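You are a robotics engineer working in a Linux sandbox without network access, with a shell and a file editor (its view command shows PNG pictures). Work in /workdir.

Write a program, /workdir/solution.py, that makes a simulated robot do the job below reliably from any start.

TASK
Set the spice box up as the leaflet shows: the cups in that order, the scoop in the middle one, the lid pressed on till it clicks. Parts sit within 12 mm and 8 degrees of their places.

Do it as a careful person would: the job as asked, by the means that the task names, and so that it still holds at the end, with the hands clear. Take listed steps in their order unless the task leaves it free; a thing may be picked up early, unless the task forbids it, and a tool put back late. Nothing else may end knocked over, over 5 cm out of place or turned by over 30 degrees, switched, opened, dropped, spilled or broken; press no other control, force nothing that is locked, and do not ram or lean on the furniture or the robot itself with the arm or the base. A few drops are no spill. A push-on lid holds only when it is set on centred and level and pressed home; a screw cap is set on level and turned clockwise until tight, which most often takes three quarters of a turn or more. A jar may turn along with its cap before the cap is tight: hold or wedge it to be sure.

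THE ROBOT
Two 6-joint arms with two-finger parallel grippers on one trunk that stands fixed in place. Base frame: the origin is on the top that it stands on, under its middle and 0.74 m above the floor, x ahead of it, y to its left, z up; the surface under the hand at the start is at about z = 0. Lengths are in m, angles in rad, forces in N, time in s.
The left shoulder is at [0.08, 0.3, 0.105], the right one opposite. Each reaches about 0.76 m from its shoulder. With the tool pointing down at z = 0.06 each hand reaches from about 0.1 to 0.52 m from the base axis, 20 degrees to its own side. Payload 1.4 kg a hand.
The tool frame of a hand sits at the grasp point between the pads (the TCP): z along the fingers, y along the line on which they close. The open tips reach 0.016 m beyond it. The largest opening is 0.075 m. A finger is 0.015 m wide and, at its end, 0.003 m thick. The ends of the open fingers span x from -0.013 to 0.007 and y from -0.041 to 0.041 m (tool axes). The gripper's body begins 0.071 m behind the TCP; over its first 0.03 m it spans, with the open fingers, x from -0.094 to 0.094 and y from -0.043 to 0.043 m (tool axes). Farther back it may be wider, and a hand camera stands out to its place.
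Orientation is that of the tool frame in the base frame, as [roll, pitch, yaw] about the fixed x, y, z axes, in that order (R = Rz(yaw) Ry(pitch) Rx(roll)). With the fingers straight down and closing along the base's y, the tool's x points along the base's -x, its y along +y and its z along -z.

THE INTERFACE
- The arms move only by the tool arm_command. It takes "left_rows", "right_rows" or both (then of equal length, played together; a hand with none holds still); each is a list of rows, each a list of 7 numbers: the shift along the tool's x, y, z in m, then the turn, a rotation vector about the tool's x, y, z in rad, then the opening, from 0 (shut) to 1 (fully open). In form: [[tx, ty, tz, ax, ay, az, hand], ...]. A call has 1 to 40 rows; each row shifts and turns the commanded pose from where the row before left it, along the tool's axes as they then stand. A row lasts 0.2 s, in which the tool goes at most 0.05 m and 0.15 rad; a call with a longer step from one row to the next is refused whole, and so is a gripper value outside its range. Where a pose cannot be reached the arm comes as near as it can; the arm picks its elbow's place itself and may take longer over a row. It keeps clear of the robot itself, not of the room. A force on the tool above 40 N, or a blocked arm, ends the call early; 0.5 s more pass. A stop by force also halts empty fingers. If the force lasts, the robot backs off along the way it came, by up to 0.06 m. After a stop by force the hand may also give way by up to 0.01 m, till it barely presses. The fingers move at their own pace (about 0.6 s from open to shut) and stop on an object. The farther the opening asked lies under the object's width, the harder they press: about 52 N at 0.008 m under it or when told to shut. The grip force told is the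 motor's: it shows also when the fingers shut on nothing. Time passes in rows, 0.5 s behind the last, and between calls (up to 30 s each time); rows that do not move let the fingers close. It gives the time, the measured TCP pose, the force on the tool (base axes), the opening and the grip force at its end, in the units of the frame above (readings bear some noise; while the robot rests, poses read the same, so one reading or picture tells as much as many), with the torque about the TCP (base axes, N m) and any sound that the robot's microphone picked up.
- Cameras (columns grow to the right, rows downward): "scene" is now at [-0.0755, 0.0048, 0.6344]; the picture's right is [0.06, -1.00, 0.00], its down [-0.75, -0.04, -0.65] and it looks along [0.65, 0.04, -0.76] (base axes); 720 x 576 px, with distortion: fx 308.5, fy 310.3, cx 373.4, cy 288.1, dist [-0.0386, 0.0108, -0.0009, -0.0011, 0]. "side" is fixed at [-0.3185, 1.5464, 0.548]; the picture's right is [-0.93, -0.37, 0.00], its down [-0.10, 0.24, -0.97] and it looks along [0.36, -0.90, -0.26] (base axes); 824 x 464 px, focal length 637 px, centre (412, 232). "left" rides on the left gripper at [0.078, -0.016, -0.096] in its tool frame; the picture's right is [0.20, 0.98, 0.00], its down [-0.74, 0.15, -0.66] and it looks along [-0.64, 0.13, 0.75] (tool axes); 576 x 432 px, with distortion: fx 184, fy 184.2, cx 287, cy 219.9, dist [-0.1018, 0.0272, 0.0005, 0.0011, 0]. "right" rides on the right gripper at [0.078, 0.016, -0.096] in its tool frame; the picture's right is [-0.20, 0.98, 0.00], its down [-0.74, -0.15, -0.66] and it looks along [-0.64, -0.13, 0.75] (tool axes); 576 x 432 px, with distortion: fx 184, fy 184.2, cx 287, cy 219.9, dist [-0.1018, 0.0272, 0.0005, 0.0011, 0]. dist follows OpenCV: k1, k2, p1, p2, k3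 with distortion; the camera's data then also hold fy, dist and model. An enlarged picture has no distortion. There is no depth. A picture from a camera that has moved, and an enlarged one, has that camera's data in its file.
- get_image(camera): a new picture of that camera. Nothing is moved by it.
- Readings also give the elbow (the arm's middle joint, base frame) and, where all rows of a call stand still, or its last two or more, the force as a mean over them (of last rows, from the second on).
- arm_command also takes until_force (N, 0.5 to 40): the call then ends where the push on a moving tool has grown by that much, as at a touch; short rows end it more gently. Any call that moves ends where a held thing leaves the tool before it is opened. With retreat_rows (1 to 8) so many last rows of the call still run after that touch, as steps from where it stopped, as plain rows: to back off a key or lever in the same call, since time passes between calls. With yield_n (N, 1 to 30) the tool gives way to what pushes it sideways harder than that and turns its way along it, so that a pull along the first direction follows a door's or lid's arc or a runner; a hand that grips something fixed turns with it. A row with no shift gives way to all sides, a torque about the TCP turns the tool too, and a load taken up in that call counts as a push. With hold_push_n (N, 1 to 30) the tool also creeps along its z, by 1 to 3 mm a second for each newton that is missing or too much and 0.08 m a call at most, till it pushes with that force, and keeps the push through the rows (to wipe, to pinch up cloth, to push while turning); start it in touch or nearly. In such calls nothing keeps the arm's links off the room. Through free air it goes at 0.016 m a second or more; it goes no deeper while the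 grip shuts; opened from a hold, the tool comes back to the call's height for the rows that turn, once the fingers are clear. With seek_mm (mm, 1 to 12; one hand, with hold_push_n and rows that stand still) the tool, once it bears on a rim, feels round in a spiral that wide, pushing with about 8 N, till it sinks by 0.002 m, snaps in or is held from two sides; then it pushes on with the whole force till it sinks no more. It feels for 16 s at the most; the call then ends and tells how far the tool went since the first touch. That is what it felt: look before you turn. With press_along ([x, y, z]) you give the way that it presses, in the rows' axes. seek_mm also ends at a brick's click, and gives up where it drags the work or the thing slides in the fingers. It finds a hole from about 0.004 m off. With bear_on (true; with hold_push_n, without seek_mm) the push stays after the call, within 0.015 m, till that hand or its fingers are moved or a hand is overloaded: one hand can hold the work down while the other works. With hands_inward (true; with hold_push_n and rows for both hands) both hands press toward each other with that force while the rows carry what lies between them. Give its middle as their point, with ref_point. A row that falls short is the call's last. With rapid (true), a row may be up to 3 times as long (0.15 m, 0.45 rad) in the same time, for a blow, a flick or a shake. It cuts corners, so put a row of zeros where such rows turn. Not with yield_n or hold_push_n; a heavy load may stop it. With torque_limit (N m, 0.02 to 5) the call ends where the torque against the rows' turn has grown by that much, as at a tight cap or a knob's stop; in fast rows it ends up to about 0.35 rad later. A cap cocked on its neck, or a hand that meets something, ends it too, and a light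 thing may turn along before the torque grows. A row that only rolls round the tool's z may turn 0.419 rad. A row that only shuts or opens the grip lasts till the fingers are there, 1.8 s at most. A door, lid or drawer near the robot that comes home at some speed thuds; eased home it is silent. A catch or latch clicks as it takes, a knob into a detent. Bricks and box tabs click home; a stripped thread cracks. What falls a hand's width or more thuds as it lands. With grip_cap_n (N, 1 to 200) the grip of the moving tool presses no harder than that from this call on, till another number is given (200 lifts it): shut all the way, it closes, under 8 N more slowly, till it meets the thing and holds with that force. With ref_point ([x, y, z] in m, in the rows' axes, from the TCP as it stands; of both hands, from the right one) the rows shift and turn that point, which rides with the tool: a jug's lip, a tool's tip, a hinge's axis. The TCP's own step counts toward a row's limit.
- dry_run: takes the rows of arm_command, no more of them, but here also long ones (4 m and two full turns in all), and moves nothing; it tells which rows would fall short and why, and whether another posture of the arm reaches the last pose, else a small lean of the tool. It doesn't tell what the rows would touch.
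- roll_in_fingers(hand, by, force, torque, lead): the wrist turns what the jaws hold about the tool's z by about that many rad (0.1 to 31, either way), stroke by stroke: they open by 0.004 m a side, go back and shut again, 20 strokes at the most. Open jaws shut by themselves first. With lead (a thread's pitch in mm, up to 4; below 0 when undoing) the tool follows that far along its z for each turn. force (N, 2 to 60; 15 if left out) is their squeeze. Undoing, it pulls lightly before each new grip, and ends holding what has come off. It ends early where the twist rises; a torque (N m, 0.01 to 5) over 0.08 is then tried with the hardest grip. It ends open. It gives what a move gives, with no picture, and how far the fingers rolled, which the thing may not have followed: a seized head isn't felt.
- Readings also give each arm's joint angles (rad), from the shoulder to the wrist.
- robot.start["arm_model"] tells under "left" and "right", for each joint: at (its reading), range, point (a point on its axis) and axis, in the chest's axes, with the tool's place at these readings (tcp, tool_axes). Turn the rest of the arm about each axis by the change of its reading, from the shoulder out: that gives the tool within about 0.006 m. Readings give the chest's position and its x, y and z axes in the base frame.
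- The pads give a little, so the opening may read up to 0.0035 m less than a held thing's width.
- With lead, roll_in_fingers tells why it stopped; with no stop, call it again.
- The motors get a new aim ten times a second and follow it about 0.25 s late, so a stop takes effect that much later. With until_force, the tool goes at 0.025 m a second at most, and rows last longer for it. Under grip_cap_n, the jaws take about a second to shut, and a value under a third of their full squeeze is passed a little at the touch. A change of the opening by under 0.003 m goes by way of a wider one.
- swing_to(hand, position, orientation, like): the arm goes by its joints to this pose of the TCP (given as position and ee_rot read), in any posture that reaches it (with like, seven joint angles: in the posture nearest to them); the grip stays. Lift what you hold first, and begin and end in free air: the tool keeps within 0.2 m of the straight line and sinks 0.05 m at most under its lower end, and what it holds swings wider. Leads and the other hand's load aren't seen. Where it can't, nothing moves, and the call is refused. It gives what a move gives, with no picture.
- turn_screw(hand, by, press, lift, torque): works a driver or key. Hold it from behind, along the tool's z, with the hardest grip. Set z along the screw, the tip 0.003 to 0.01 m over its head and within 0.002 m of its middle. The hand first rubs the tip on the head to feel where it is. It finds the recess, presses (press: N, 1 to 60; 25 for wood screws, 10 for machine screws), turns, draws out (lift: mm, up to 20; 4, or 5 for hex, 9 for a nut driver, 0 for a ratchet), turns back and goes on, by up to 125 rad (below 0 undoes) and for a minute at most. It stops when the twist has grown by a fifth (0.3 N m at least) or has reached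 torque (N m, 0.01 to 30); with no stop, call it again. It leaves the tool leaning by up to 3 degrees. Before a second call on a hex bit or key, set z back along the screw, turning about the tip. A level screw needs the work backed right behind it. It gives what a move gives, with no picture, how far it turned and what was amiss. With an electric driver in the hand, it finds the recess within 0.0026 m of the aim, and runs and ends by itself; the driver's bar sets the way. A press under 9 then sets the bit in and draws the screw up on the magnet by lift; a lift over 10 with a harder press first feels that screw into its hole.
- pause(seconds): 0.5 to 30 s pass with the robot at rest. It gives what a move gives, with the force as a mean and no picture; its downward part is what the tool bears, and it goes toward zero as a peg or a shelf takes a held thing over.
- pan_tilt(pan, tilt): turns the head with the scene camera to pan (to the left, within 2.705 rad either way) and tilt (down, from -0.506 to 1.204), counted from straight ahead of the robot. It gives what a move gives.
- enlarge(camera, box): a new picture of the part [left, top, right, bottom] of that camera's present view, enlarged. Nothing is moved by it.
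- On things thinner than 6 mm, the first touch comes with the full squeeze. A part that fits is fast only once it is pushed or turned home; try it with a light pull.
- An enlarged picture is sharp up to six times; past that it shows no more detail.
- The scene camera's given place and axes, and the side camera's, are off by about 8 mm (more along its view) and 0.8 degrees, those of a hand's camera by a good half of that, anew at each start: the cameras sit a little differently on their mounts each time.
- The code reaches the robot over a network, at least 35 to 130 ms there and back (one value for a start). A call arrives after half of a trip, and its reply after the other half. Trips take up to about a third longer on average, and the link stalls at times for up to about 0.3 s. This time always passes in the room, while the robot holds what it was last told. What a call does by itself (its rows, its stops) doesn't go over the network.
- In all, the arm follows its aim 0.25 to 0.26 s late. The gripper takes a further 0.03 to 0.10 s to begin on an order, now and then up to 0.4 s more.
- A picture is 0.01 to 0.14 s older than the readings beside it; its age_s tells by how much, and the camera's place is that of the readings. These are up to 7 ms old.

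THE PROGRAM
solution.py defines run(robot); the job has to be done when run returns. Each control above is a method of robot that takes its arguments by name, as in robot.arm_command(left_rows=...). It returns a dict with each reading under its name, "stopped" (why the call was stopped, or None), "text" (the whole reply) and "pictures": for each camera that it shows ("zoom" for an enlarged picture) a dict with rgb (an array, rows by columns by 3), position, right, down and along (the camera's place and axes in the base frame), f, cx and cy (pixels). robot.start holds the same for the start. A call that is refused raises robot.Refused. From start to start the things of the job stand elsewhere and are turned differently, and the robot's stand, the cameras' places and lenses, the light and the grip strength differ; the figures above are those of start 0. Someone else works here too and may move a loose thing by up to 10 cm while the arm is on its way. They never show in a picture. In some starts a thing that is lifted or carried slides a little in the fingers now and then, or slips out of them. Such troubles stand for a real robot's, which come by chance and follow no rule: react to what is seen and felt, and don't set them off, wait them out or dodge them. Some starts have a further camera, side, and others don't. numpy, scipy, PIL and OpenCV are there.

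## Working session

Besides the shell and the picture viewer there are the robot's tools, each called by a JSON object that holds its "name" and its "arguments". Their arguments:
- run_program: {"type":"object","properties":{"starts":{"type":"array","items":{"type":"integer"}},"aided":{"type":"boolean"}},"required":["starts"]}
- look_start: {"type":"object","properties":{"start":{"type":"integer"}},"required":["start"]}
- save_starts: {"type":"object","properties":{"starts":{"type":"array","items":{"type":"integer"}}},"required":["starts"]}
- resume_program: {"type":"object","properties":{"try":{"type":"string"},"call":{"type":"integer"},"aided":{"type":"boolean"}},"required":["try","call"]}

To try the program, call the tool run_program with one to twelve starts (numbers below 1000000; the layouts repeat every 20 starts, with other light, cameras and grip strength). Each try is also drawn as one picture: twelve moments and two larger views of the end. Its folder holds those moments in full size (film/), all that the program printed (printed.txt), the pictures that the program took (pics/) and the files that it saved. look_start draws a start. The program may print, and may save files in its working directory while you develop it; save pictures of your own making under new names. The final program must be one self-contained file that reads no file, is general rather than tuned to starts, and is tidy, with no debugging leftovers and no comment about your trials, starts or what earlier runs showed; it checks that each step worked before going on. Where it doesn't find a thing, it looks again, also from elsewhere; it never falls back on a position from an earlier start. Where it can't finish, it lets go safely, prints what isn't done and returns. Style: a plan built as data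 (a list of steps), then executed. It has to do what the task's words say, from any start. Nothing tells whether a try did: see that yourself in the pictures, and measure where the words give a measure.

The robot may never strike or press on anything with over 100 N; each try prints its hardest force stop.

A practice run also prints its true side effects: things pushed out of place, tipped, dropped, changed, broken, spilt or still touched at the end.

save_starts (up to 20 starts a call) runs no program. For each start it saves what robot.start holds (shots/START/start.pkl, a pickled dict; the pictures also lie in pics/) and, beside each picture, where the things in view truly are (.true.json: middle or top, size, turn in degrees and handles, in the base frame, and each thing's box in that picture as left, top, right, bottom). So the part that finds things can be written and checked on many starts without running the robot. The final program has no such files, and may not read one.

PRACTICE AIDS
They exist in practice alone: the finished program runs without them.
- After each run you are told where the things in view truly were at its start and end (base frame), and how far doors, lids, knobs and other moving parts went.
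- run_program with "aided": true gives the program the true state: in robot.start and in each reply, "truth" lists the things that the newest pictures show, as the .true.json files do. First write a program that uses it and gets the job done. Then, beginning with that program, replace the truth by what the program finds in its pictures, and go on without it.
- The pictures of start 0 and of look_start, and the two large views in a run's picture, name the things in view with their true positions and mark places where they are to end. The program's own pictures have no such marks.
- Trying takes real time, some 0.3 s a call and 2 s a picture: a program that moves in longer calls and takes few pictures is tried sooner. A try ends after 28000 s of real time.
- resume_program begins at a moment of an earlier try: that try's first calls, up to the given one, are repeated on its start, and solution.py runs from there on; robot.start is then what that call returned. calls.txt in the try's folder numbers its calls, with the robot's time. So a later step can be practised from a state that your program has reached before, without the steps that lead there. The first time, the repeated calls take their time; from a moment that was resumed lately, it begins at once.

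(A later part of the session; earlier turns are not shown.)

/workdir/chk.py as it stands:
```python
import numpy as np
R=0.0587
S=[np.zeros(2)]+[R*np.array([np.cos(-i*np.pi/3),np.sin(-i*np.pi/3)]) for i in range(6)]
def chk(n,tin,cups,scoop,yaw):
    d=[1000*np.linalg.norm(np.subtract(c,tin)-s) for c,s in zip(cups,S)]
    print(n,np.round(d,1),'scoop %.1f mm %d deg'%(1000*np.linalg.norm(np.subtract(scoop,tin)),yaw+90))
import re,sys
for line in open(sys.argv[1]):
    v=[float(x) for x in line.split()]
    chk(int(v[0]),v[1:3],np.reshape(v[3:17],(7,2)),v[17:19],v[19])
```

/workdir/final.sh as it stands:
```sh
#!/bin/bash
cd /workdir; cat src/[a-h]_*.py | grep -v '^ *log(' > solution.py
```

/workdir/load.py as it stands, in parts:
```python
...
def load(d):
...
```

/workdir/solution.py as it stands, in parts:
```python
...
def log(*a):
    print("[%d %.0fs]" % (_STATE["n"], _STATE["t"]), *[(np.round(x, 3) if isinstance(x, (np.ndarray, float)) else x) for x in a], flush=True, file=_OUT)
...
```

View /tmp/a.png

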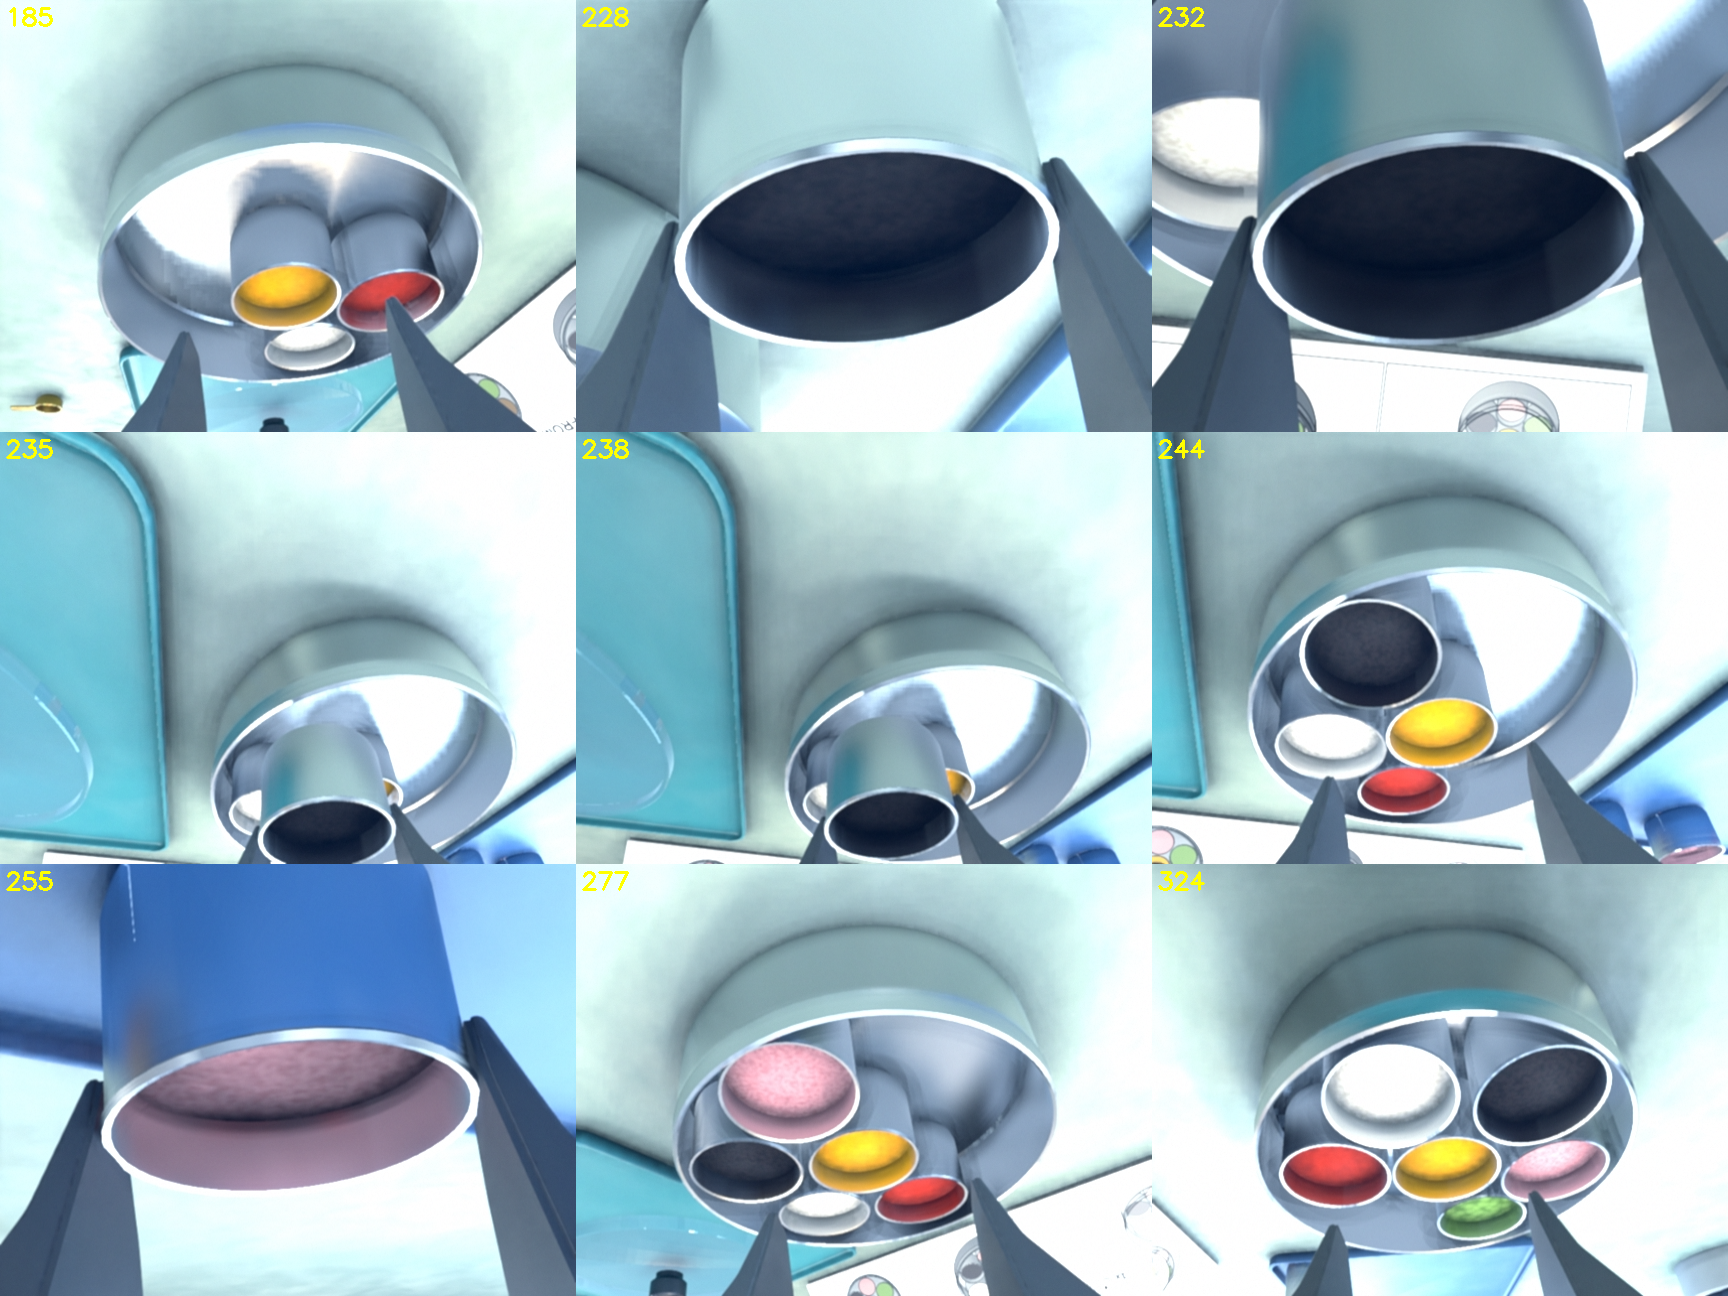

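```bash
cd /workdir; ./final.sh; cmp solution.py final_v1.py; python - <<'E'
import glob,re,numpy as np
R=58.7
names=["turmeric","chilli","coconut","mustard","pink salt","cardamom","cumin"]
S=dict(zip(names,[np.zeros(2)]+[R*np.array([np.cos(-i*np.pi/3),np.sin(-i*np.pi/3)]) for i in range(6)]))
rows=[];ends=[]
for f in sorted(glob.glob('runs/03[4-9]_*/log.txt')+glob.glob('runs/041_*/log.txt')):
    for l in open(f):
        m=re.search(r'SEATED ([a-z ]+) \[([^]]*)\] true \[([^]]*)\]',l)
        if m and m[1]!='scoop':
            a=np.array(m[2].split(),float)[:2]; b=np.array(m[3].split(),float)[:2]-S[m[1]]
            rows.append((np.linalg.norm(a),np.linalg.norm(b),f[5:18],m[1]))
        if ' END ' in l:
            d=[np.linalg.norm(np.array(re.search(n[:4]+r' \[([^]]*)\]',l)[1].split(),float)[:2]-S[n]) for n in names]
            ends.append((round(max(d),1),f[5:18]))
a=np.array([r[:2] for r in rows]); print(len(a),np.percentile(a,[50,90,99,100],axis=0).T)
for r in sorted(rows,key=lambda r:-max(r[:2]))[:10]: print('%.1f %.1f %s %s'%r)
print(sorted(ends)[::-1][:10],len(ends))
E
```

```text
173 [[ 1.03947102  2.50576271  4.45264606  4.99891988]
 [ 2.01943432  4.61292363 10.13926505 12.04662621]]
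1.7 12.0 034_start33/l mustard
1.0 10.4 034_start33/l cardamom
1.2 10.0 034_start33/l pink salt
5.0 9.4 034_start33/l cumin
4.3 9.1 034_start33/l coconut
3.4 7.2 034_start30/l coconut
1.9 6.0 041_start108/ mustard
1.0 5.8 034_start30/l mustard
1.1 5.4 034_start30/l cumin
0.5 5.3 034_start23/l cardamom
[(np.float64(461.1), '034_start60/l'), (np.float64(315.3), '036_start27/l'), (np.float64(315.3), '034_start27/l'), (np.float64(12.0), '034_start33/l'), (np.float64(9.3), '034_start23/l'), (np.float64(8.2), '034_start38/l'), (np.float64(7.9), '034_start30/l'), (np.float64(4.9), '041_start112/'), (np.float64(4.7), '041_start108/'), (np.float64(4.6), '034_start36/l')] 29
```

{"name": "run_program", "arguments": {"starts": [130,131,132,133,134,135,136,137,138,139], "aided": false}}

```text
start 130: the program ran to its end; ended at 706 s after 362 calls; force stops 0; side effects: none; picture: runs/042_start130/film.png
truly, at the start (base frame, m): round spice tin middle [0.397, -0.224, 0.025], turned -93.0 degrees; turmeric cup middle [0.567, 0.0, 0.021], turned -93.0 degrees; red chilli cup middle [0.179, -0.137, 0.021], turned 65.0 degrees; coconut cup middle [0.442, -0.054, 0.025], turned 116.0 degrees; mustard seed cup middle [0.286, -0.039, 0.025], turned -99.0 degrees; pink salt cup middle [0.466, 0.077, 0.025], turned -90.0 degrees; cardamom cup middle [0.139, 0.052, 0.021], turned -54.0 degrees; cumin cup middle [0.369, 0.035, 0.025], turned -90.0 degrees; spice scoop middle [0.251, -0.606, 0.011], turned 165.0 degrees; spice tin lid middle [0.384, -0.464, 0.023], turned -86.0 degrees; leaflet middle [0.629, -0.269, 0.133], turned -88.0 degrees; teal tray middle [0.368, -0.495, 0.006], turned -86.0 degrees; blue tray middle [0.369, 0.035, 0.006], turned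 -90.0 degrees
truly, at the end (base frame, m): round spice tin middle [0.397, -0.224, 0.025], turned -93.0 degrees; turmeric cup middle [0.397, -0.224, 0.025], turned -120.0 degrees; red chilli cup middle [0.456, -0.223, 0.025], turned 25.0 degrees; coconut cup middle [0.427, -0.272, 0.025], turned 12.0 degrees; mustard seed cup middle [0.37, -0.275, 0.025], turned -120.0 degrees; pink salt cup middle [0.339, -0.225, 0.025], turned -139.0 degrees; cardamom cup middle [0.364, -0.173, 0.025], turned -24.0 degrees; cumin cup middle [0.424, -0.172, 0.025], turned -80.0 degrees; spice scoop middle [0.398, -0.224, 0.039], turned -89.0 degrees; spice tin lid middle [0.397, -0.224, 0.06], turned -49.0 degrees
The spice box is set up.

start 131: the program ran to its end; ended at 732 s after 351 calls; force stops 0; side effects: none; picture: runs/042_start131/film.png
truly, at the start (base frame, m): round spice tin middle [0.259, -0.077, 0.025], turned -170.0 degrees; turmeric cup middle [0.27, 0.177, 0.025], turned 143.0 degrees; red chilli cup middle [0.465, -0.021, 0.021], turned -145.0 degrees; coconut cup middle [0.615, 0.254, 0.021], turned -17.0 degrees; mustard seed cup middle [0.204, 0.089, 0.021], turned 176.0 degrees; pink salt cup middle [0.452, 0.229, 0.025], turned -90.0 degrees; cardamom cup middle [0.356, 0.369, 0.021], turned 66.0 degrees; cumin cup middle [0.368, 0.212, 0.025], turned 29.0 degrees; spice scoop middle [0.326, -0.565, 0.006], turned -91.0 degrees; spice tin lid middle [0.387, -0.32, 0.023], turned -90.0 degrees; teal tray middle [0.369, -0.35, 0.006], turned -90.0 degrees; blue tray middle [0.369, 0.185, 0.006], turned -90.0 degrees; leaflet middle [0.628, -0.082, 0.133], turned -90.0 degrees
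truly, at the end (base frame, m): round spice tin middle [0.259, -0.077, 0.025], turned -170.0 degrees; turmeric cup middle [0.259, -0.076, 0.025], turned 114.0 degrees; red chilli cup middle [0.317, -0.08, 0.025], turned 174.0 degrees; coconut cup middle [0.284, -0.128, 0.025], turned -85.0 degrees; mustard seed cup middle [0.226, -0.128, 0.025], turned 136.0 degrees; pink salt cup middle [0.198, -0.075, 0.025], turned -110.0 degrees; cardamom cup middle [0.23, -0.024, 0.025], turned -34.0 degrees; cumin cup middle [0.29, -0.024, 0.025], turned -70.0 degrees; spice scoop middle [0.258, -0.075, 0.039], turned -90.0 degrees; spice tin lid middle [0.259, -0.077, 0.06], turned -40.0 degrees
Trouble at 'lay the scoop in the middle cup': the scoop is not in the fingers.
The spice box is set up.

start 132: the program ran to its end; ended at 791 s after 393 calls; force stops 0; side effects: none; picture: runs/042_start132/film.png
truly, at the start (base frame, m): round spice tin middle [0.365, -0.076, 0.025], turned -92.0 degrees; turmeric cup middle [0.201, 0.16, 0.021], turned 29.0 degrees; red chilli cup middle [0.55, 0.222, 0.021], turned 133.0 degrees; coconut cup middle [0.166, -0.129, 0.021], turned -156.0 degrees; mustard seed cup middle [0.453, 0.111, 0.025], turned -8.0 degrees; pink salt cup middle [0.431, 0.268, 0.025], turned -147.0 degrees; cardamom cup middle [0.191, 0.068, 0.021], turned -166.0 degrees; cumin cup middle [0.27, 0.275, 0.025], turned -65.0 degrees; spice scoop middle [0.447, -0.531, 0.006], turned -29.0 degrees; spice tin lid middle [0.363, -0.309, 0.023], turned -95.0 degrees; teal tray middle [0.342, -0.338, 0.006], turned -95.0 degrees; blue tray middle [0.369, 0.185, 0.006], turned -90.0 degrees; leaflet middle [0.65, -0.163, 0.133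], turned -91.0 degrees
truly, at the end (base frame, m): round spice tin middle [0.368, -0.056, 0.025], turned -92.0 degrees; turmeric cup middle [0.366, -0.058, 0.025], turned -7.0 degrees; red chilli cup middle [0.424, -0.059, 0.025], turned 123.0 degrees; coconut cup middle [0.393, -0.111, 0.025], turned -116.0 degrees; mustard seed cup middle [0.335, -0.107, 0.025], turned -6.0 degrees; pink salt cup middle [0.307, -0.057, 0.025], turned -159.0 degrees; cardamom cup middle [0.336, -0.006, 0.025], turned 165.0 degrees; cumin cup middle [0.396, -0.006, 0.025], turned -84.0 degrees; spice scoop middle [0.365, -0.057, 0.039], turned -90.0 degrees; spice tin lid middle [0.368, -0.056, 0.06], turned -55.0 degrees
Trouble at 'put the coconut cup in its place': the hand's camera does not find the coconut where it was.
The spice box is set up.

start 133: the program ran to its end; ended at 630 s after 306 calls; force stops 0; side effects: none; picture: runs/042_start133/film.png
truly, at the start (base frame, m): round spice tin middle [0.317, -0.184, 0.025], turned -90.0 degrees; turmeric cup middle [0.304, 0.26, 0.021], turned -6.0 degrees; red chilli cup middle [0.402, 0.041, 0.025], turned -90.0 degrees; coconut cup middle [0.141, 0.07, 0.021], turned 5.0 degrees; mustard seed cup middle [0.236, 0.129, 0.025], turned -90.0 degrees; pink salt cup middle [0.034, 0.133, 0.021], turned -35.0 degrees; cardamom cup middle [0.159, -0.018, 0.021], turned 15.0 degrees; cumin cup middle [0.52, 0.092, 0.021], turned -61.0 degrees; spice scoop middle [0.265, -0.566, 0.01], turned 47.0 degrees; spice tin lid middle [0.302, -0.419, 0.023], turned -81.0 degrees; leaflet middle [0.578, -0.227, 0.133], turned -92.0 degrees; teal tray middle [0.289, -0.451, 0.006], turned -81.0 degrees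; blue tray middle [0.319, 0.085, 0.006], turned -90.0 degrees; label feeder middle [0.3, -0.4, -0.282], turned -90.0 degrees; laddu box middle [0.276, 0.288, -0.296], turned -87.0 degrees
truly, at the end (base frame, m): round spice tin middle [0.318, -0.183, 0.025], turned -91.0 degrees; turmeric cup middle [0.317, -0.182, 0.025], turned -56.0 degrees; red chilli cup middle [0.376, -0.18, 0.025], turned -121.0 degrees; coconut cup middle [0.349, -0.234, 0.025], turned -147.0 degrees; mustard seed cup middle [0.289, -0.237, 0.025], turned -120.0 degrees; pink salt cup middle [0.257, -0.186, 0.025], turned -175.0 degrees; cardamom cup middle [0.283, -0.133, 0.025], turned 6.0 degrees; cumin cup middle [0.345, -0.13, 0.025], turned -151.0 degrees; spice scoop middle [0.317, -0.183, 0.039], turned -87.0 degrees; spice tin lid middle [0.318, -0.183, 0.06], turned -32.0 degrees
truly, parts that move: brown carton left bottom flap turns from 90 (shut) to 0 (open) degrees: 0 at the start, 0 to 0 on the way, 0 at the end; brown carton left wall turns from 90 (shut) to 0 (open) degrees: 2 at the start, 2 to 2 on the way, 2 at the end; brown carton front bottom flap turns from 90 (shut) to 0 (open) degrees: 0 at the start, 0 to 0 on the way, 0 at the end; brown carton back wall turns from 90 (shut) to 0 (open) degrees: 178 at the start, 178 to 178 on the way, 178 at the end; brown carton back bottom flap turns from 90 (shut) to 0 (open) degrees: 0 at the start, 0 to 0 on the way, 0 at the end; brown carton right bottom flap turns from 90 (shut) to 0 (open) degrees: -0 at the start, -0 to -0 on the way, -0 at the end
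The spice box is set up.

start 134: the program ran to its end; ended at 647 s after 346 calls; force stops 0; side effects: none; picture: runs/042_start134/film.png
truly, at the start (base frame, m): round spice tin middle [0.421, -0.048, 0.025], turned 176.0 degrees; turmeric cup middle [0.369, 0.323, 0.025], turned -90.0 degrees; red chilli cup middle [0.594, 0.25, 0.021], turned 30.0 degrees; coconut cup middle [0.283, 0.149, 0.025], turned -123.0 degrees; mustard seed cup middle [0.22, -0.011, 0.021], turned -38.0 degrees; pink salt cup middle [0.426, 0.191, 0.025], turned -48.0 degrees; cardamom cup middle [0.178, 0.205, 0.021], turned 166.0 degrees; cumin cup middle [0.413, 0.423, 0.021], turned -156.0 degrees; spice scoop middle [0.17, -0.196, 0.006], turned -63.0 degrees; spice tin lid middle [0.374, -0.296, 0.023], turned -92.0 degrees; blue tray middle [0.369, 0.235, 0.006], turned -90.0 degrees; teal tray middle [0.369, -0.329, 0.006], turned -92.0 degrees; leaflet middle [0.641, -0.033, 0.133], turned -91.0 degrees
truly, at the end (base frame, m): round spice tin middle [0.421, -0.047, 0.025], turned 176.0 degrees; turmeric cup middle [0.422, -0.048, 0.025], turned -131.0 degrees; red chilli cup middle [0.48, -0.047, 0.025], turned 29.0 degrees; coconut cup middle [0.453, -0.096, 0.025], turned -83.0 degrees; mustard seed cup middle [0.393, -0.098, 0.025], turned -58.0 degrees; pink salt cup middle [0.361, -0.049, 0.025], turned -49.0 degrees; cardamom cup middle [0.388, 0.004, 0.025], turned 97.0 degrees; cumin cup middle [0.447, 0.006, 0.025], turned 140.0 degrees; spice scoop middle [0.421, -0.048, 0.039], turned -87.0 degrees; spice tin lid middle [0.421, -0.047, 0.06], turned -62.0 degrees
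The spice box is set up.

start 135: the program ran to its end; ended at 824 s after 406 calls; force stops 0; side effects: none; picture: runs/042_start135/film.png
truly, at the start (base frame, m): round spice tin middle [0.363, -0.127, 0.025], turned 8.0 degrees; turmeric cup middle [0.191, -0.005, 0.021], turned 140.0 degrees; red chilli cup middle [0.383, 0.077, 0.025], turned 59.0 degrees; coconut cup middle [0.324, 0.343, 0.021], turned -55.0 degrees; mustard seed cup middle [0.29, 0.118, 0.025], turned 63.0 degrees; pink salt cup middle [0.43, 0.328, 0.021], turned -89.0 degrees; cardamom cup middle [0.166, 0.088, 0.021], turned 33.0 degrees; cumin cup middle [0.605, 0.124, 0.021], turned 168.0 degrees; spice scoop middle [0.264, -0.602, 0.006], turned -65.0 degrees; spice tin lid middle [0.364, -0.371, 0.023], turned -91.0 degrees; teal tray middle [0.345, -0.4, 0.006], turned -91.0 degrees; blue tray middle [0.369, 0.135, 0.006], turned -90.0 degrees; leaflet middle [0.63, -0.17, 0.133], turned -93.0 degrees
truly, at the end (base frame, m): round spice tin middle [0.358, -0.092, 0.025], turned 2.0 degrees; turmeric cup middle [0.356, -0.094, 0.025], turned 91.0 degrees; red chilli cup middle [0.411, -0.105, 0.025], turned 13.0 degrees; coconut cup middle [0.377, -0.149, 0.025], turned -87.0 degrees; mustard seed cup middle [0.321, -0.141, 0.025], turned 39.0 degrees; pink salt cup middle [0.297, -0.091, 0.025], turned -120.0 degrees; cardamom cup middle [0.335, -0.037, 0.025], turned 26.0 degrees; cumin cup middle [0.394, -0.05, 0.025], turned 147.0 degrees; spice scoop middle [0.357, -0.096, 0.039], turned -95.0 degrees; spice tin lid middle [0.358, -0.092, 0.06], turned -51.0 degrees
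Trouble at 'put the coconut cup in its place': the right arm was stopped as it rose: stopped in row 8 (right hand): the held thing left the tool; the commanded pose is now the measured one.
Trouble at 'put the cardamom cup in its place': the left arm was stopped as it rose: stopped in row 8 (left hand): the held thing left the tool; the commanded pose is now the measured one.
Trouble at 'put the cumin cup in its place': the cumin is not in its place.
The spice box is set up.

start 136: the program ran to its end; ended at 937 s after 492 calls; force stops 0; side effects: none; picture: runs/042_start136/film.png
truly, at the start (base frame, m): round spice tin middle [0.393, -0.047, 0.025], turned -102.0 degrees; turmeric cup middle [0.168, 0.326, 0.021], turned 70.0 degrees; red chilli cup middle [0.196, 0.167, 0.021], turned 170.0 degrees; coconut cup middle [0.183, 0.073, 0.021], turned 91.0 degrees; mustard seed cup middle [0.382, 0.278, 0.025], turned 90.0 degrees; pink salt cup middle [0.486, 0.267, 0.025], turned 76.0 degrees; cardamom cup middle [0.179, -0.106, 0.021], turned -109.0 degrees; cumin cup middle [0.384, 0.358, 0.025], turned -14.0 degrees; spice scoop middle [0.202, -0.393, 0.006], turned 37.0 degrees; spice tin lid middle [0.399, -0.298, 0.023], turned -86.0 degrees; blue tray middle [0.388, 0.257, 0.006], turned -89.0 degrees; teal tray middle [0.383, -0.329, 0.006], turned -86.0 degrees; leaflet middle [0.647, -0.003, 0.133], turned -90.0 degrees
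truly, at the end (base frame, m): round spice tin middle [0.393, -0.047, 0.025], turned -102.0 degrees; turmeric cup middle [0.394, -0.047, 0.025], turned 85.0 degrees; red chilli cup middle [0.452, -0.047, 0.025], turned 102.0 degrees; coconut cup middle [0.421, -0.1, 0.025], turned 122.0 degrees; mustard seed cup middle [0.361, -0.097, 0.025], turned 19.0 degrees; pink salt cup middle [0.337, -0.047, 0.025], turned 48.0 degrees; cardamom cup middle [0.365, 0.003, 0.025], turned -118.0 degrees; cumin cup middle [0.336, -0.048, 0.065], turned -61.0 degrees; spice scoop middle [0.202, -0.393, 0.006], turned 37.0 degrees; spice tin lid middle [0.399, -0.298, 0.023], turned -86.0 degrees
Trouble at 'put the cardamom cup in its place': the hand's camera does not find the cardamom where it was.
Trouble at 'put the cumin cup in its place': the left arm was stopped as it rose: stopped in row 8 (left hand): the held thing left the tool; the commanded pose is now the measured one.
Trouble at 'put the cumin cup in its place': the right arm was stopped as it rose: stopped in row 7 (right hand): the held thing left the tool; the commanded pose is now the measured one.
Trouble at 'put the cumin cup in its place': the right arm was stopped on its way: stopped in row 11 (right hand): the held thing left the tool; the commanded pose is now the measured one.
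Trouble at 'put the cumin cup in its place': the hand's camera does not find the cumin where it was.
Trouble at 'put the cumin cup in its place': the hand's camera does not find the cumin where it was.
Trouble at 'put the cumin cup in its place': the hand's camera does not find the cumin where it was.
Not done: put the cumin cup in its place; lay the scoop in the middle cup; press the lid on till it clicks.

start 137: the program ran to its end; ended at 660 s after 349 calls; force stops 0; side effects: none; picture: runs/042_start137/film.png
truly, at the start (base frame, m): round spice tin middle [0.415, -0.033, 0.025], turned -99.0 degrees; turmeric cup middle [0.27, 0.327, 0.025], turned 130.0 degrees; red chilli cup middle [0.566, 0.268, 0.021], turned 61.0 degrees; coconut cup middle [0.27, 0.205, 0.025], turned -121.0 degrees; mustard seed cup middle [0.228, 0.007, 0.021], turned -112.0 degrees; pink salt cup middle [0.439, 0.319, 0.025], turned 83.0 degrees; cardamom cup middle [0.354, 0.317, 0.025], turned -84.0 degrees; cumin cup middle [0.403, 0.131, 0.025], turned 75.0 degrees; spice scoop middle [0.242, -0.374, 0.01], turned -178.0 degrees; spice tin lid middle [0.393, -0.294, 0.023], turned -99.0 degrees; teal tray middle [0.371, -0.321, 0.006], turned -99.0 degrees; blue tray middle [0.369, 0.235, 0.006], turned -90.0 degrees; leaflet middle [0.645, -0.011, 0.133], turned -90.0 degrees
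truly, at the end (base frame, m): round spice tin middle [0.415, -0.034, 0.025], turned -99.0 degrees; turmeric cup middle [0.415, -0.035, 0.025], turned 60.0 degrees; red chilli cup middle [0.476, -0.036, 0.025], turned 40.0 degrees; coconut cup middle [0.446, -0.085, 0.025], turned -90.0 degrees; mustard seed cup middle [0.387, -0.084, 0.025], turned -132.0 degrees; pink salt cup middle [0.357, -0.035, 0.025], turned 62.0 degrees; cardamom cup middle [0.384, 0.017, 0.025], turned -164.0 degrees; cumin cup middle [0.443, 0.019, 0.025], turned 121.0 degrees; spice scoop middle [0.414, -0.037, 0.039], turned -90.0 degrees; spice tin lid middle [0.415, -0.034, 0.06], turned -60.0 degrees
Trouble at 'put the cumin cup in its place': the left arm was stopped as it rose: stopped in row 8 (left hand): the held thing left the tool; the commanded pose is now the measured one.
The spice box is set up.

start 138: the program ran to its end; ended at 591 s after 313 calls; force stops 0; side effects: none; picture: runs/042_start138/film.png
truly, at the start (base frame, m): round spice tin middle [0.274, -0.068, 0.025], turned -173.0 degrees; turmeric cup middle [0.513, 0.242, 0.021], turned -42.0 degrees; red chilli cup middle [0.402, 0.141, 0.025], turned -90.0 degrees; coconut cup middle [0.319, 0.097, 0.025], turned -90.0 degrees; mustard seed cup middle [0.084, 0.15, 0.021], turned -48.0 degrees; pink salt cup middle [0.398, 0.257, 0.025], turned 101.0 degrees; cardamom cup middle [0.223, 0.129, 0.025], turned -2.0 degrees; cumin cup middle [0.319, 0.185, 0.025], turned -90.0 degrees; spice scoop middle [0.192, -0.401, 0.007], turned 83.0 degrees; spice tin lid middle [0.346, -0.311, 0.023], turned -88.0 degrees; teal tray middle [0.329, -0.342, 0.006], turned -88.0 degrees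; blue tray middle [0.319, 0.185, 0.006], turned -90.0 degrees; leaflet middle [0.597, -0.062, 0.133], turned -92.0 degrees
truly, at the end (base frame, m): round spice tin middle [0.274, -0.068, 0.025], turned -173.0 degrees; turmeric cup middle [0.274, -0.068, 0.025], turned -92.0 degrees; red chilli cup middle [0.334, -0.068, 0.025], turned -73.0 degrees; coconut cup middle [0.305, -0.119, 0.025], turned -121.0 degrees; mustard seed cup middle [0.245, -0.119, 0.025], turned -98.0 degrees; pink salt cup middle [0.215, -0.069, 0.025], turned 91.0 degrees; cardamom cup middle [0.242, -0.017, 0.025], turned -42.0 degrees; cumin cup middle [0.301, -0.016, 0.025], turned 169.0 degrees; spice scoop middle [0.275, -0.067, 0.039], turned -89.0 degrees; spice tin lid middle [0.274, -0.068, 0.06], turned -38.0 degrees
The spice box is set up.

start 139: the program ran to its end; ended at 782 s after 364 calls; force stops 0; side effects: none; picture: runs/042_start139/film.png
truly, at the start (base frame, m): round spice tin middle [0.396, -0.145, 0.025], turned 171.0 degrees; turmeric cup middle [0.407, 0.138, 0.025], turned 52.0 degrees; red chilli cup middle [0.455, 0.034, 0.025], turned -143.0 degrees; coconut cup middle [0.275, 0.056, 0.025], turned -10.0 degrees; mustard seed cup middle [0.105, 0.136, 0.021], turned -41.0 degrees; pink salt cup middle [0.154, 0.024, 0.021], turned 156.0 degrees; cardamom cup middle [0.279, 0.165, 0.025], turned -2.0 degrees; cumin cup middle [0.402, 0.328, 0.021], turned 116.0 degrees; spice scoop middle [0.226, -0.384, 0.01], turned -118.0 degrees; spice tin lid middle [0.36, -0.4, 0.023], turned -92.0 degrees; teal tray middle [0.341, -0.429, 0.006], turned -92.0 degrees; blue tray middle [0.369, 0.135, 0.006], turned -90.0 degrees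; leaflet middle [0.652, -0.155, 0.133], turned -90.0 degrees
truly, at the end (base frame, m): round spice tin middle [0.396, -0.145, 0.025], turned 171.0 degrees; turmeric cup middle [0.395, -0.144, 0.025], turned 23.0 degrees; red chilli cup middle [0.455, -0.144, 0.025], turned -173.0 degrees; coconut cup middle [0.427, -0.195, 0.025], turned 20.0 degrees; mustard seed cup middle [0.366, -0.197, 0.025], turned -90.0 degrees; pink salt cup middle [0.338, -0.145, 0.025], turned 66.0 degrees; cardamom cup middle [0.364, -0.093, 0.025], turned -51.0 degrees; cumin cup middle [0.424, -0.092, 0.025], turned 67.0 degrees; spice scoop middle [0.396, -0.145, 0.039], turned -89.0 degrees; spice tin lid middle [0.396, -0.145, 0.06], turned -52.0 degrees
Trouble at 'put the chilli cup in its place': the right arm was stopped as it rose: stopped in row 8 (right hand): the held thing left the tool; the commanded pose is now the measured one.
Trouble at 'put the chilli cup in its place': the hand's camera does not find the chilli where it was.
The spice box is set up.
```

```bash
cd /workdir; cat > e042.txt <<'E'
130 .397 -.224 .397 -.224 .456 -.223 .427 -.272 .37 -.275 .339 -.225 .364 -.173 .424 -.172 .398 -.224 -89
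131 .259 -.077 .259 -.076 .317 -.08 .284 -.128 .226 -.128 .198 -.075 .23 -.024 .29 -.024 .258 -.075 -90
132 .368 -.056 .366 -.058 .424 -.059 .393 -.111 .335 -.107 .307 -.057 .336 -.006 .396 -.006 .365 -.057 -90
133 .318 -.183 .317 -.182 .376 -.18 .349 -.234 .289 -.237 .257 -.186 .283 -.133 .345 -.13 .317 -.183 -87
134 .421 -.047 .422 -.048 .48 -.047 .453 -.096 .393 -.098 .361 -.049 .388 .004 .447 .006 .421 -.048 -87
135 .358 -.092 .356 -.094 .411 -.105 .377 -.149 .321 -.141 .297 -.091 .335 -.037 .394 -.05 .357 -.096 -95
137 .415 -.034 .415 -.035 .476 -.036 .446 -.085 .387 -.084 .357 -.035 .384 .017 .443 .019 .414 -.037 -90
138 .274 -.068 .274 -.068 .334 -.068 .305 -.119 .245 -.119 .215 -.069 .242 -.017 .301 -.016 .275 -.067 -89
139 .396 -.145 .395 -.144 .455 -.144 .427 -.195 .366 -.197 .338 -.145 .364 -.093 .424 -.092 .396 -.145 -89
E
python chk.py e042.txt; cmp solution.py final_v1.py
```

```text
130 [0.  1.  2.9 2.4 1.2 3.7 2.6] scoop 1.0 mm 1 deg
131 [1.  3.1 4.4 3.7 3.  2.2 2.7] scoop 2.2 mm 0 deg
132 [2.8 4.  6.  3.7 2.5 2.8 1.6] scoop 3.2 mm 0 deg
133 [1.4 3.1 1.7 3.2 3.8 5.7 3.2] scoop 1.0 mm 3 deg
134 [1.4 0.3 3.2 1.4 2.4 3.7 4. ] scoop 1.0 mm 3 deg
135 [ 2.8 14.2 12.   7.9  2.5  7.6 11.1] scoop 4.1 mm -5 deg
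137 [1.  3.  1.7 1.6 1.2 1.7 2.6] scoop 3.2 mm 0 deg
138 [0.  1.3 1.7 0.4 1.  2.7 2.6] scoop 1.4 mm 1 deg
139 [1.4 1.  1.8 1.3 0.7 2.9 2.6] scoop 0.0 mm 1 deg
```

View /workdir/runs/042_start135/film.png

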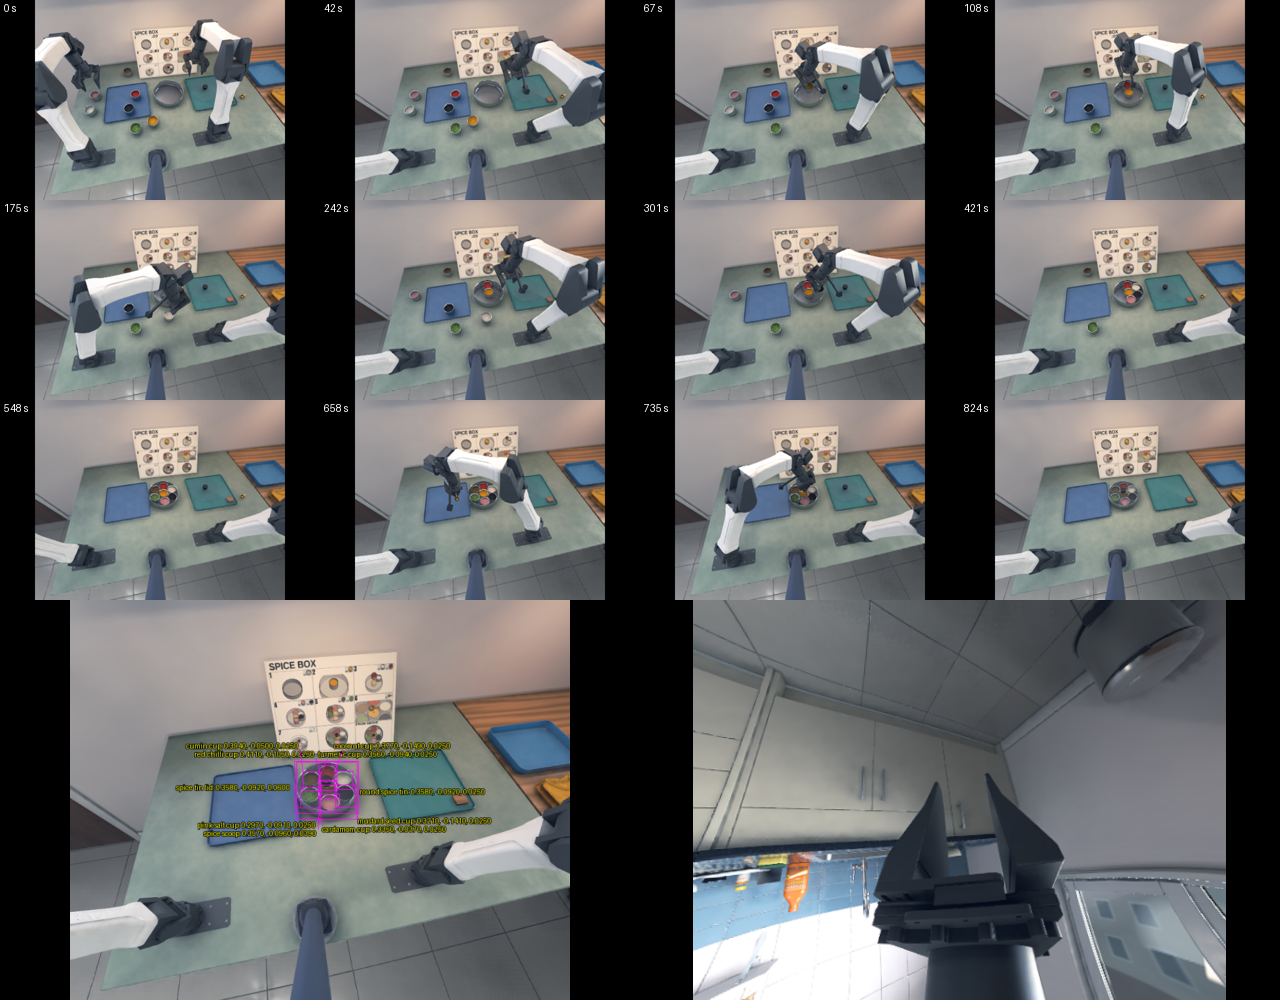

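View /workdir/runs/042_start136/film.png

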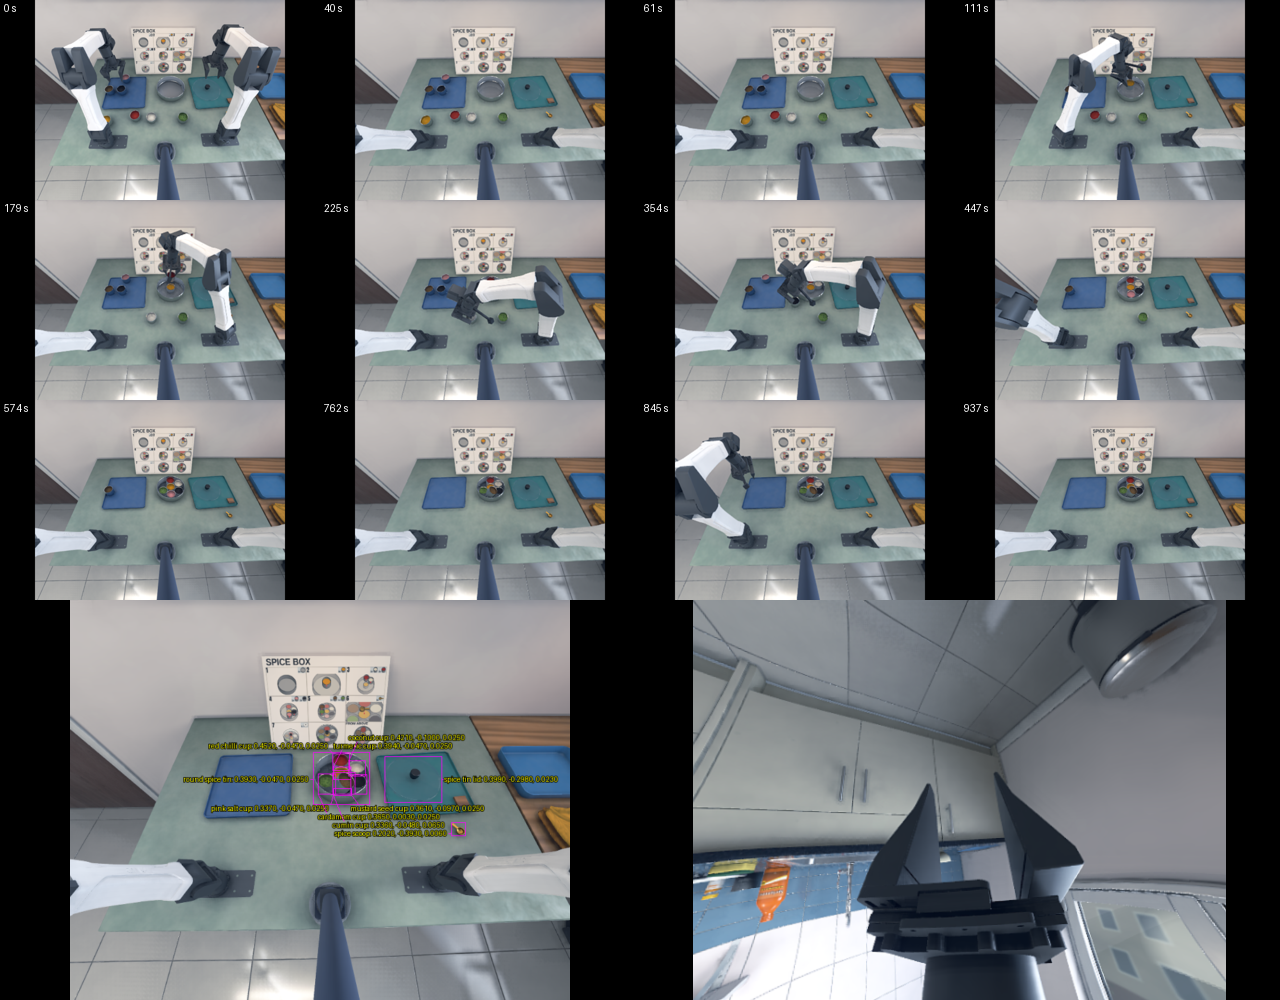

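```bash
cd /workdir; cat > pv.py <<'E'
import cv2,numpy as np,sys,glob,os
d=sys.argv[1]; ims=[]
for k in sys.argv[2:]:
    f=glob.glob(f'{d}/pics/{int(k):03d}_*.png')[0] if k.isdigit() else glob.glob(f'{d}/film/*_{k}.png')[0]
    im=cv2.resize(cv2.imread(f),(576,432)); cv2.putText(im,k,(5,25),0,.8,(0,255,255),2); ims.append(im)
while len(ims)%3: ims.append(0*ims[0])
cv2.imwrite('/tmp/a.png',np.vstack([np.hstack(ims[i:i+3]) for i in range(0,len(ims),3)]))
E
cat > pl.py <<'E'
import sys,glob,os,json
d=sys.argv[1]
calls=[l.split() for l in open(d+'/calls.txt') if l[0].isdigit()]
files=sorted((f for f in glob.glob(d+'/pics/*.png') if not os.path.basename(f).startswith('000_')),key=lambda f:int(os.path.basename(f).split('_')[0]))
k=0
for c in calls:
    s=''
    if c[3] in('enlarge','get_image'):
        f=files[k]; k+=1; j=json.load(open(f[:-3]+'json')); s=os.path.basename(f)[:-4]+' '+str([round(x,3) for x in j['position']])
    if float(sys.argv[2])<=float(c[1])<=float(sys.argv[3]) and c[3]!='dry_run' and '0.63' not in s[-8:]: print(c[0],c[1],c[3][:4],s)
E
python pl.py runs/042_start135 105 305 | awk '{printf "%s | ", $0}'; echo; echo; python pl.py runs/042_start132 105 290 | awk '{printf "%s | ", $0}'
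```

```text
70 105.4 arm_  | 71 107.6 arm_  | 72 110.1 arm_  | 73 110.2 enla 088_zoom [0.182, -0.142, 0.172] | 74 124.5 arm_  | 75 126.9 arm_  | 76 135.5 arm_  | 77 139.5 arm_  | 78 139.5 enla 095_zoom [0.236, 0.019, 0.204] | 79 140.6 enla 096_zoom [0.236, 0.019, 0.204] | 80 146.9 arm_  | 81 147.0 enla 099_zoom [0.221, 0.3, 0.183] | 82 149.5 arm_  | 83 149.5 enla 101_zoom [0.221, 0.309, 0.138] | 84 150.4 arm_  | 85 152.7 arm_  | 86 154.6 arm_  | 87 154.7 enla 105_zoom [0.224, 0.307, 0.11] | 88 157.0 arm_  | 89 163.4 arm_  | 90 163.4 enla 109_zoom [0.15, -0.008, 0.183] | 91 165.9 arm_  | 92 168.3 arm_  | 93 169.7 arm_  | 94 171.1 arm_  | 95 172.8 arm_  | 96 175.2 arm_  | 97 176.6 arm_  | 98 185.2 arm_  | 99 189.8 arm_  | 100 199.1 arm_  | 101 202.4 arm_  | 102 202.5 enla 125_zoom [0.133, -0.164, 0.198] | 103 205.0 arm_  | 104 205.0 enla 127_zoom [0.133, -0.165, 0.15] | 105 206.9 arm_  | 106 206.9 enla 129_zoom [0.132, -0.159, 0.15] | 107 207.8 arm_  | 108 210.0 arm_  | 109 211.9 arm_  | 110 212.0 enla 134_zoom [0.133, -0.158, 0.124] | 111 214.4 arm_  | 112 215.2 arm_  | 113 223.8 arm_  | 114 227.2 arm_  | 115 227.2 get_ 140_scene [-0.084, -0.015, 0.625] | 116 227.3 enla 141_zoom [-0.084, -0.015, 0.625] | 117 227.3 enla 142_zoom [-0.084, -0.015, 0.625] | 118 227.4 enla 143_zoom [-0.084, -0.015, 0.625] | 119 227.5 enla 144_zoom [-0.084, -0.015, 0.625] | 120 227.5 enla 145_zoom [-0.084, -0.015, 0.625] | 121 227.6 enla 146_zoom [-0.084, -0.015, 0.625] | 122 229.1 enla 147_zoom [-0.084, -0.015, 0.625] | 123 229.4 enla 148_zoom [-0.084, -0.015, 0.625] | 124 229.8 enla 149_zoom [-0.084, -0.015, 0.625] | 125 230.2 enla 150_zoom [-0.084, -0.015, 0.625] | 126 232.4 enla 151_zoom [-0.084, -0.015, 0.625] | 127 242.4 arm_  | 128 246.0 arm_  | 129 246.0 enla 155_zoom [0.134, -0.156, 0.194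] | 130 248.5 arm_  | 131 248.5 enla 157_zoom [0.136, -0.164, 0.152] | 132 250.4 arm_  | 133 250.4 enla 159_zoom [0.135, -0.159, 0.15] | 134 251.3 arm_  | 135 253.5 arm_  | 136 255.5 arm_  | 137 255.5 enla 164_zoom [0.133, -0.159, 0.123] | 138 257.8 arm_  | 139 260.9 arm_  | 140 261.0 enla 167_zoom [0.377, -0.296, 0.196] | 141 262.3 enla 168_zoom [0.377, -0.296, 0.196] | 142 264.4 arm_  | 143 264.4 enla 170_zoom [0.392, -0.282, 0.182] | 144 264.6 enla 171_zoom [0.392, -0.282, 0.182] | 145 268.1 arm_  | 146 269.7 arm_  | 147 271.9 arm_  | 148 273.2 arm_  | 149 273.2 enla 177_zoom [0.374, -0.294, 0.195] | 150 280.0 arm_  | 151 280.0 enla 179_zoom [0.224, 0.028, 0.175] | 152 282.4 arm_  | 153 282.4 enla 181_zoom [0.22, 0.028, 0.136] | 154 283.2 arm_  | 155 285.4 arm_  | 156 286.8 arm_  | 157 288.8 arm_  | 158 288.8 enla 187_zoom [0.219, 0.029, 0.106] | 159 291.0 arm_  | 160 295.0 arm_  | 161 295.1 enla 190_zoom [0.214, -0.229, 0.175] | 162 296.9 enla 191_zoom [0.214, -0.229, 0.175] | 163 298.9 arm_  | 164 299.0 enla 193_zoom [0.235, -0.238, 0.16] | 165 299.2 enla 194_zoom [0.235, -0.238, 0.16] | 166 301.1 arm_  | 167 301.1 enla 197_zoom [0.237, -0.237, 0.16] | 168 301.2 enla 198_zoom [0.237, -0.237, 0.16] | 169 304.7 arm_  | 

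60 107.4 arm_  | 61 110.8 arm_  | 62 110.9 enla 075_zoom [0.24, 0.048, 0.204] | 63 112.1 enla 076_zoom [0.24, 0.048, 0.204] | 64 117.4 arm_  | 65 117.5 enla 079_zoom [0.42, 0.216, 0.168] | 66 120.0 arm_  | 67 120.1 enla 081_zoom [0.428, 0.231, 0.118] | 68 122.0 arm_  | 69 122.2 enla 083_zoom [0.432, 0.228, 0.117] | 70 123.1 arm_  | 71 125.3 arm_  | 72 127.3 arm_  | 73 127.4 enla 088_zoom [0.432, 0.229, 0.09] | 74 129.8 arm_  | 75 134.4 arm_  | 76 134.5 enla 092_zoom [0.195, -0.016, 0.165] | 77 135.7 enla 093_zoom [0.195, -0.016, 0.165] | 78 139.7 arm_  | 79 139.8 enla 095_zoom [0.313, -0.038, 0.145] | 80 140.0 enla 096_zoom [0.313, -0.038, 0.145] | 81 141.9 arm_  | 82 142.0 enla 099_zoom [0.31, -0.042, 0.152] | 83 142.3 enla 100_zoom [0.31, -0.042, 0.152] | 84 145.8 arm_  | 85 146.7 arm_  | 86 148.9 arm_  | 87 151.6 arm_  | 88 151.6 enla 106_zoom [0.19, -0.019, 0.167] | 89 161.6 arm_  | 90 165.2 arm_  | 91 174.6 arm_  | 92 178.5 arm_  | 93 178.6 enla 113_zoom [0.074, -0.175, 0.186] | 94 181.2 arm_  | 95 181.2 enla 115_zoom [0.07, -0.183, 0.14] | 96 182.6 arm_  | 97 184.7 arm_  | 98 193.4 arm_  | 99 197.3 arm_  | 100 197.4 get_ 122_scene [-0.085, -0.007, 0.624] | 101 197.5 enla 123_zoom [-0.085, -0.007, 0.624] | 102 197.6 enla 124_zoom [-0.085, -0.007, 0.624] | 103 197.7 enla 125_zoom [-0.085, -0.007, 0.624] | 104 197.8 enla 126_zoom [-0.085, -0.007, 0.624] | 105 197.9 enla 127_zoom [-0.085, -0.007, 0.624] | 106 198.0 enla 128_zoom [-0.085, -0.007, 0.624] | 107 200.1 enla 129_zoom [-0.085, -0.007, 0.624] | 108 200.5 enla 130_zoom [-0.085, -0.007, 0.624] | 109 200.8 enla 131_zoom [-0.085, -0.007, 0.624] | 110 202.7 enla 132_zoom [-0.085, -0.007, 0.624] | 111 212.6 arm_  | 112 216.5 arm_  | 113 216.6 enla 136_zoom [0.134, -0.138, 0.185] | 114 219.2 arm_  | 115 219.3 enla 138_zoom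 [0.134, -0.141, 0.139] | 116 220.1 arm_  | 117 222.4 arm_  | 118 224.2 arm_  | 119 224.3 enla 143_zoom [0.134, -0.138, 0.111] | 120 226.6 arm_  | 121 229.9 arm_  | 122 229.9 enla 146_zoom [0.377, -0.246, 0.184] | 123 231.3 enla 147_zoom [0.377, -0.246, 0.184] | 124 233.6 arm_  | 125 233.7 enla 149_zoom [0.401, -0.229, 0.171] | 126 233.9 enla 150_zoom [0.401, -0.229, 0.171] | 127 235.8 arm_  | 128 235.9 enla 152_zoom [0.4, -0.228, 0.168] | 129 236.1 enla 153_zoom [0.4, -0.228, 0.168] | 130 239.6 arm_  | 131 240.6 arm_  | 132 242.9 arm_  | 133 244.3 arm_  | 134 244.4 enla 159_zoom [0.38, -0.246, 0.182] | 135 261.8 arm_  | 136 261.9 enla 162_zoom [0.359, 0.022, 0.155] | 137 264.5 arm_  | 138 264.6 enla 164_zoom [0.361, 0.022, 0.111] | 139 266.5 arm_  | 140 266.6 enla 166_zoom [0.36, 0.027, 0.108] | 141 267.5 arm_  | 142 269.5 arm_  | 143 272.1 arm_  | 144 272.3 enla 170_zoom [0.361, 0.028, 0.088] | 145 274.6 arm_  | 146 278.2 arm_  | 147 278.3 enla 174_zoom [0.233, -0.208, 0.155] | 148 280.4 enla 175_zoom [0.233, -0.208, 0.154] | 149 282.4 arm_  | 150 282.4 enla 177_zoom [0.242, -0.213, 0.143] | 151 282.8 enla 178_zoom [0.242, -0.213, 0.143] | 152 284.7 arm_  | 153 284.8 enla 180_zoom [0.244, -0.208, 0.141] | 154 285.1 enla 181_zoom [0.244, -0.208, 0.141] | 155 288.5 arm_  | 156 289.5 arm_  | 
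```

```bash
cd /workdir; python pv.py runs/042_start135 88 96 175s 125 127 134 140 155 177; cp /tmp/a.png /tmp/b.png; python pv.py runs/042_start132 18 106 113 115 122 136
```

```text
(no output)
```

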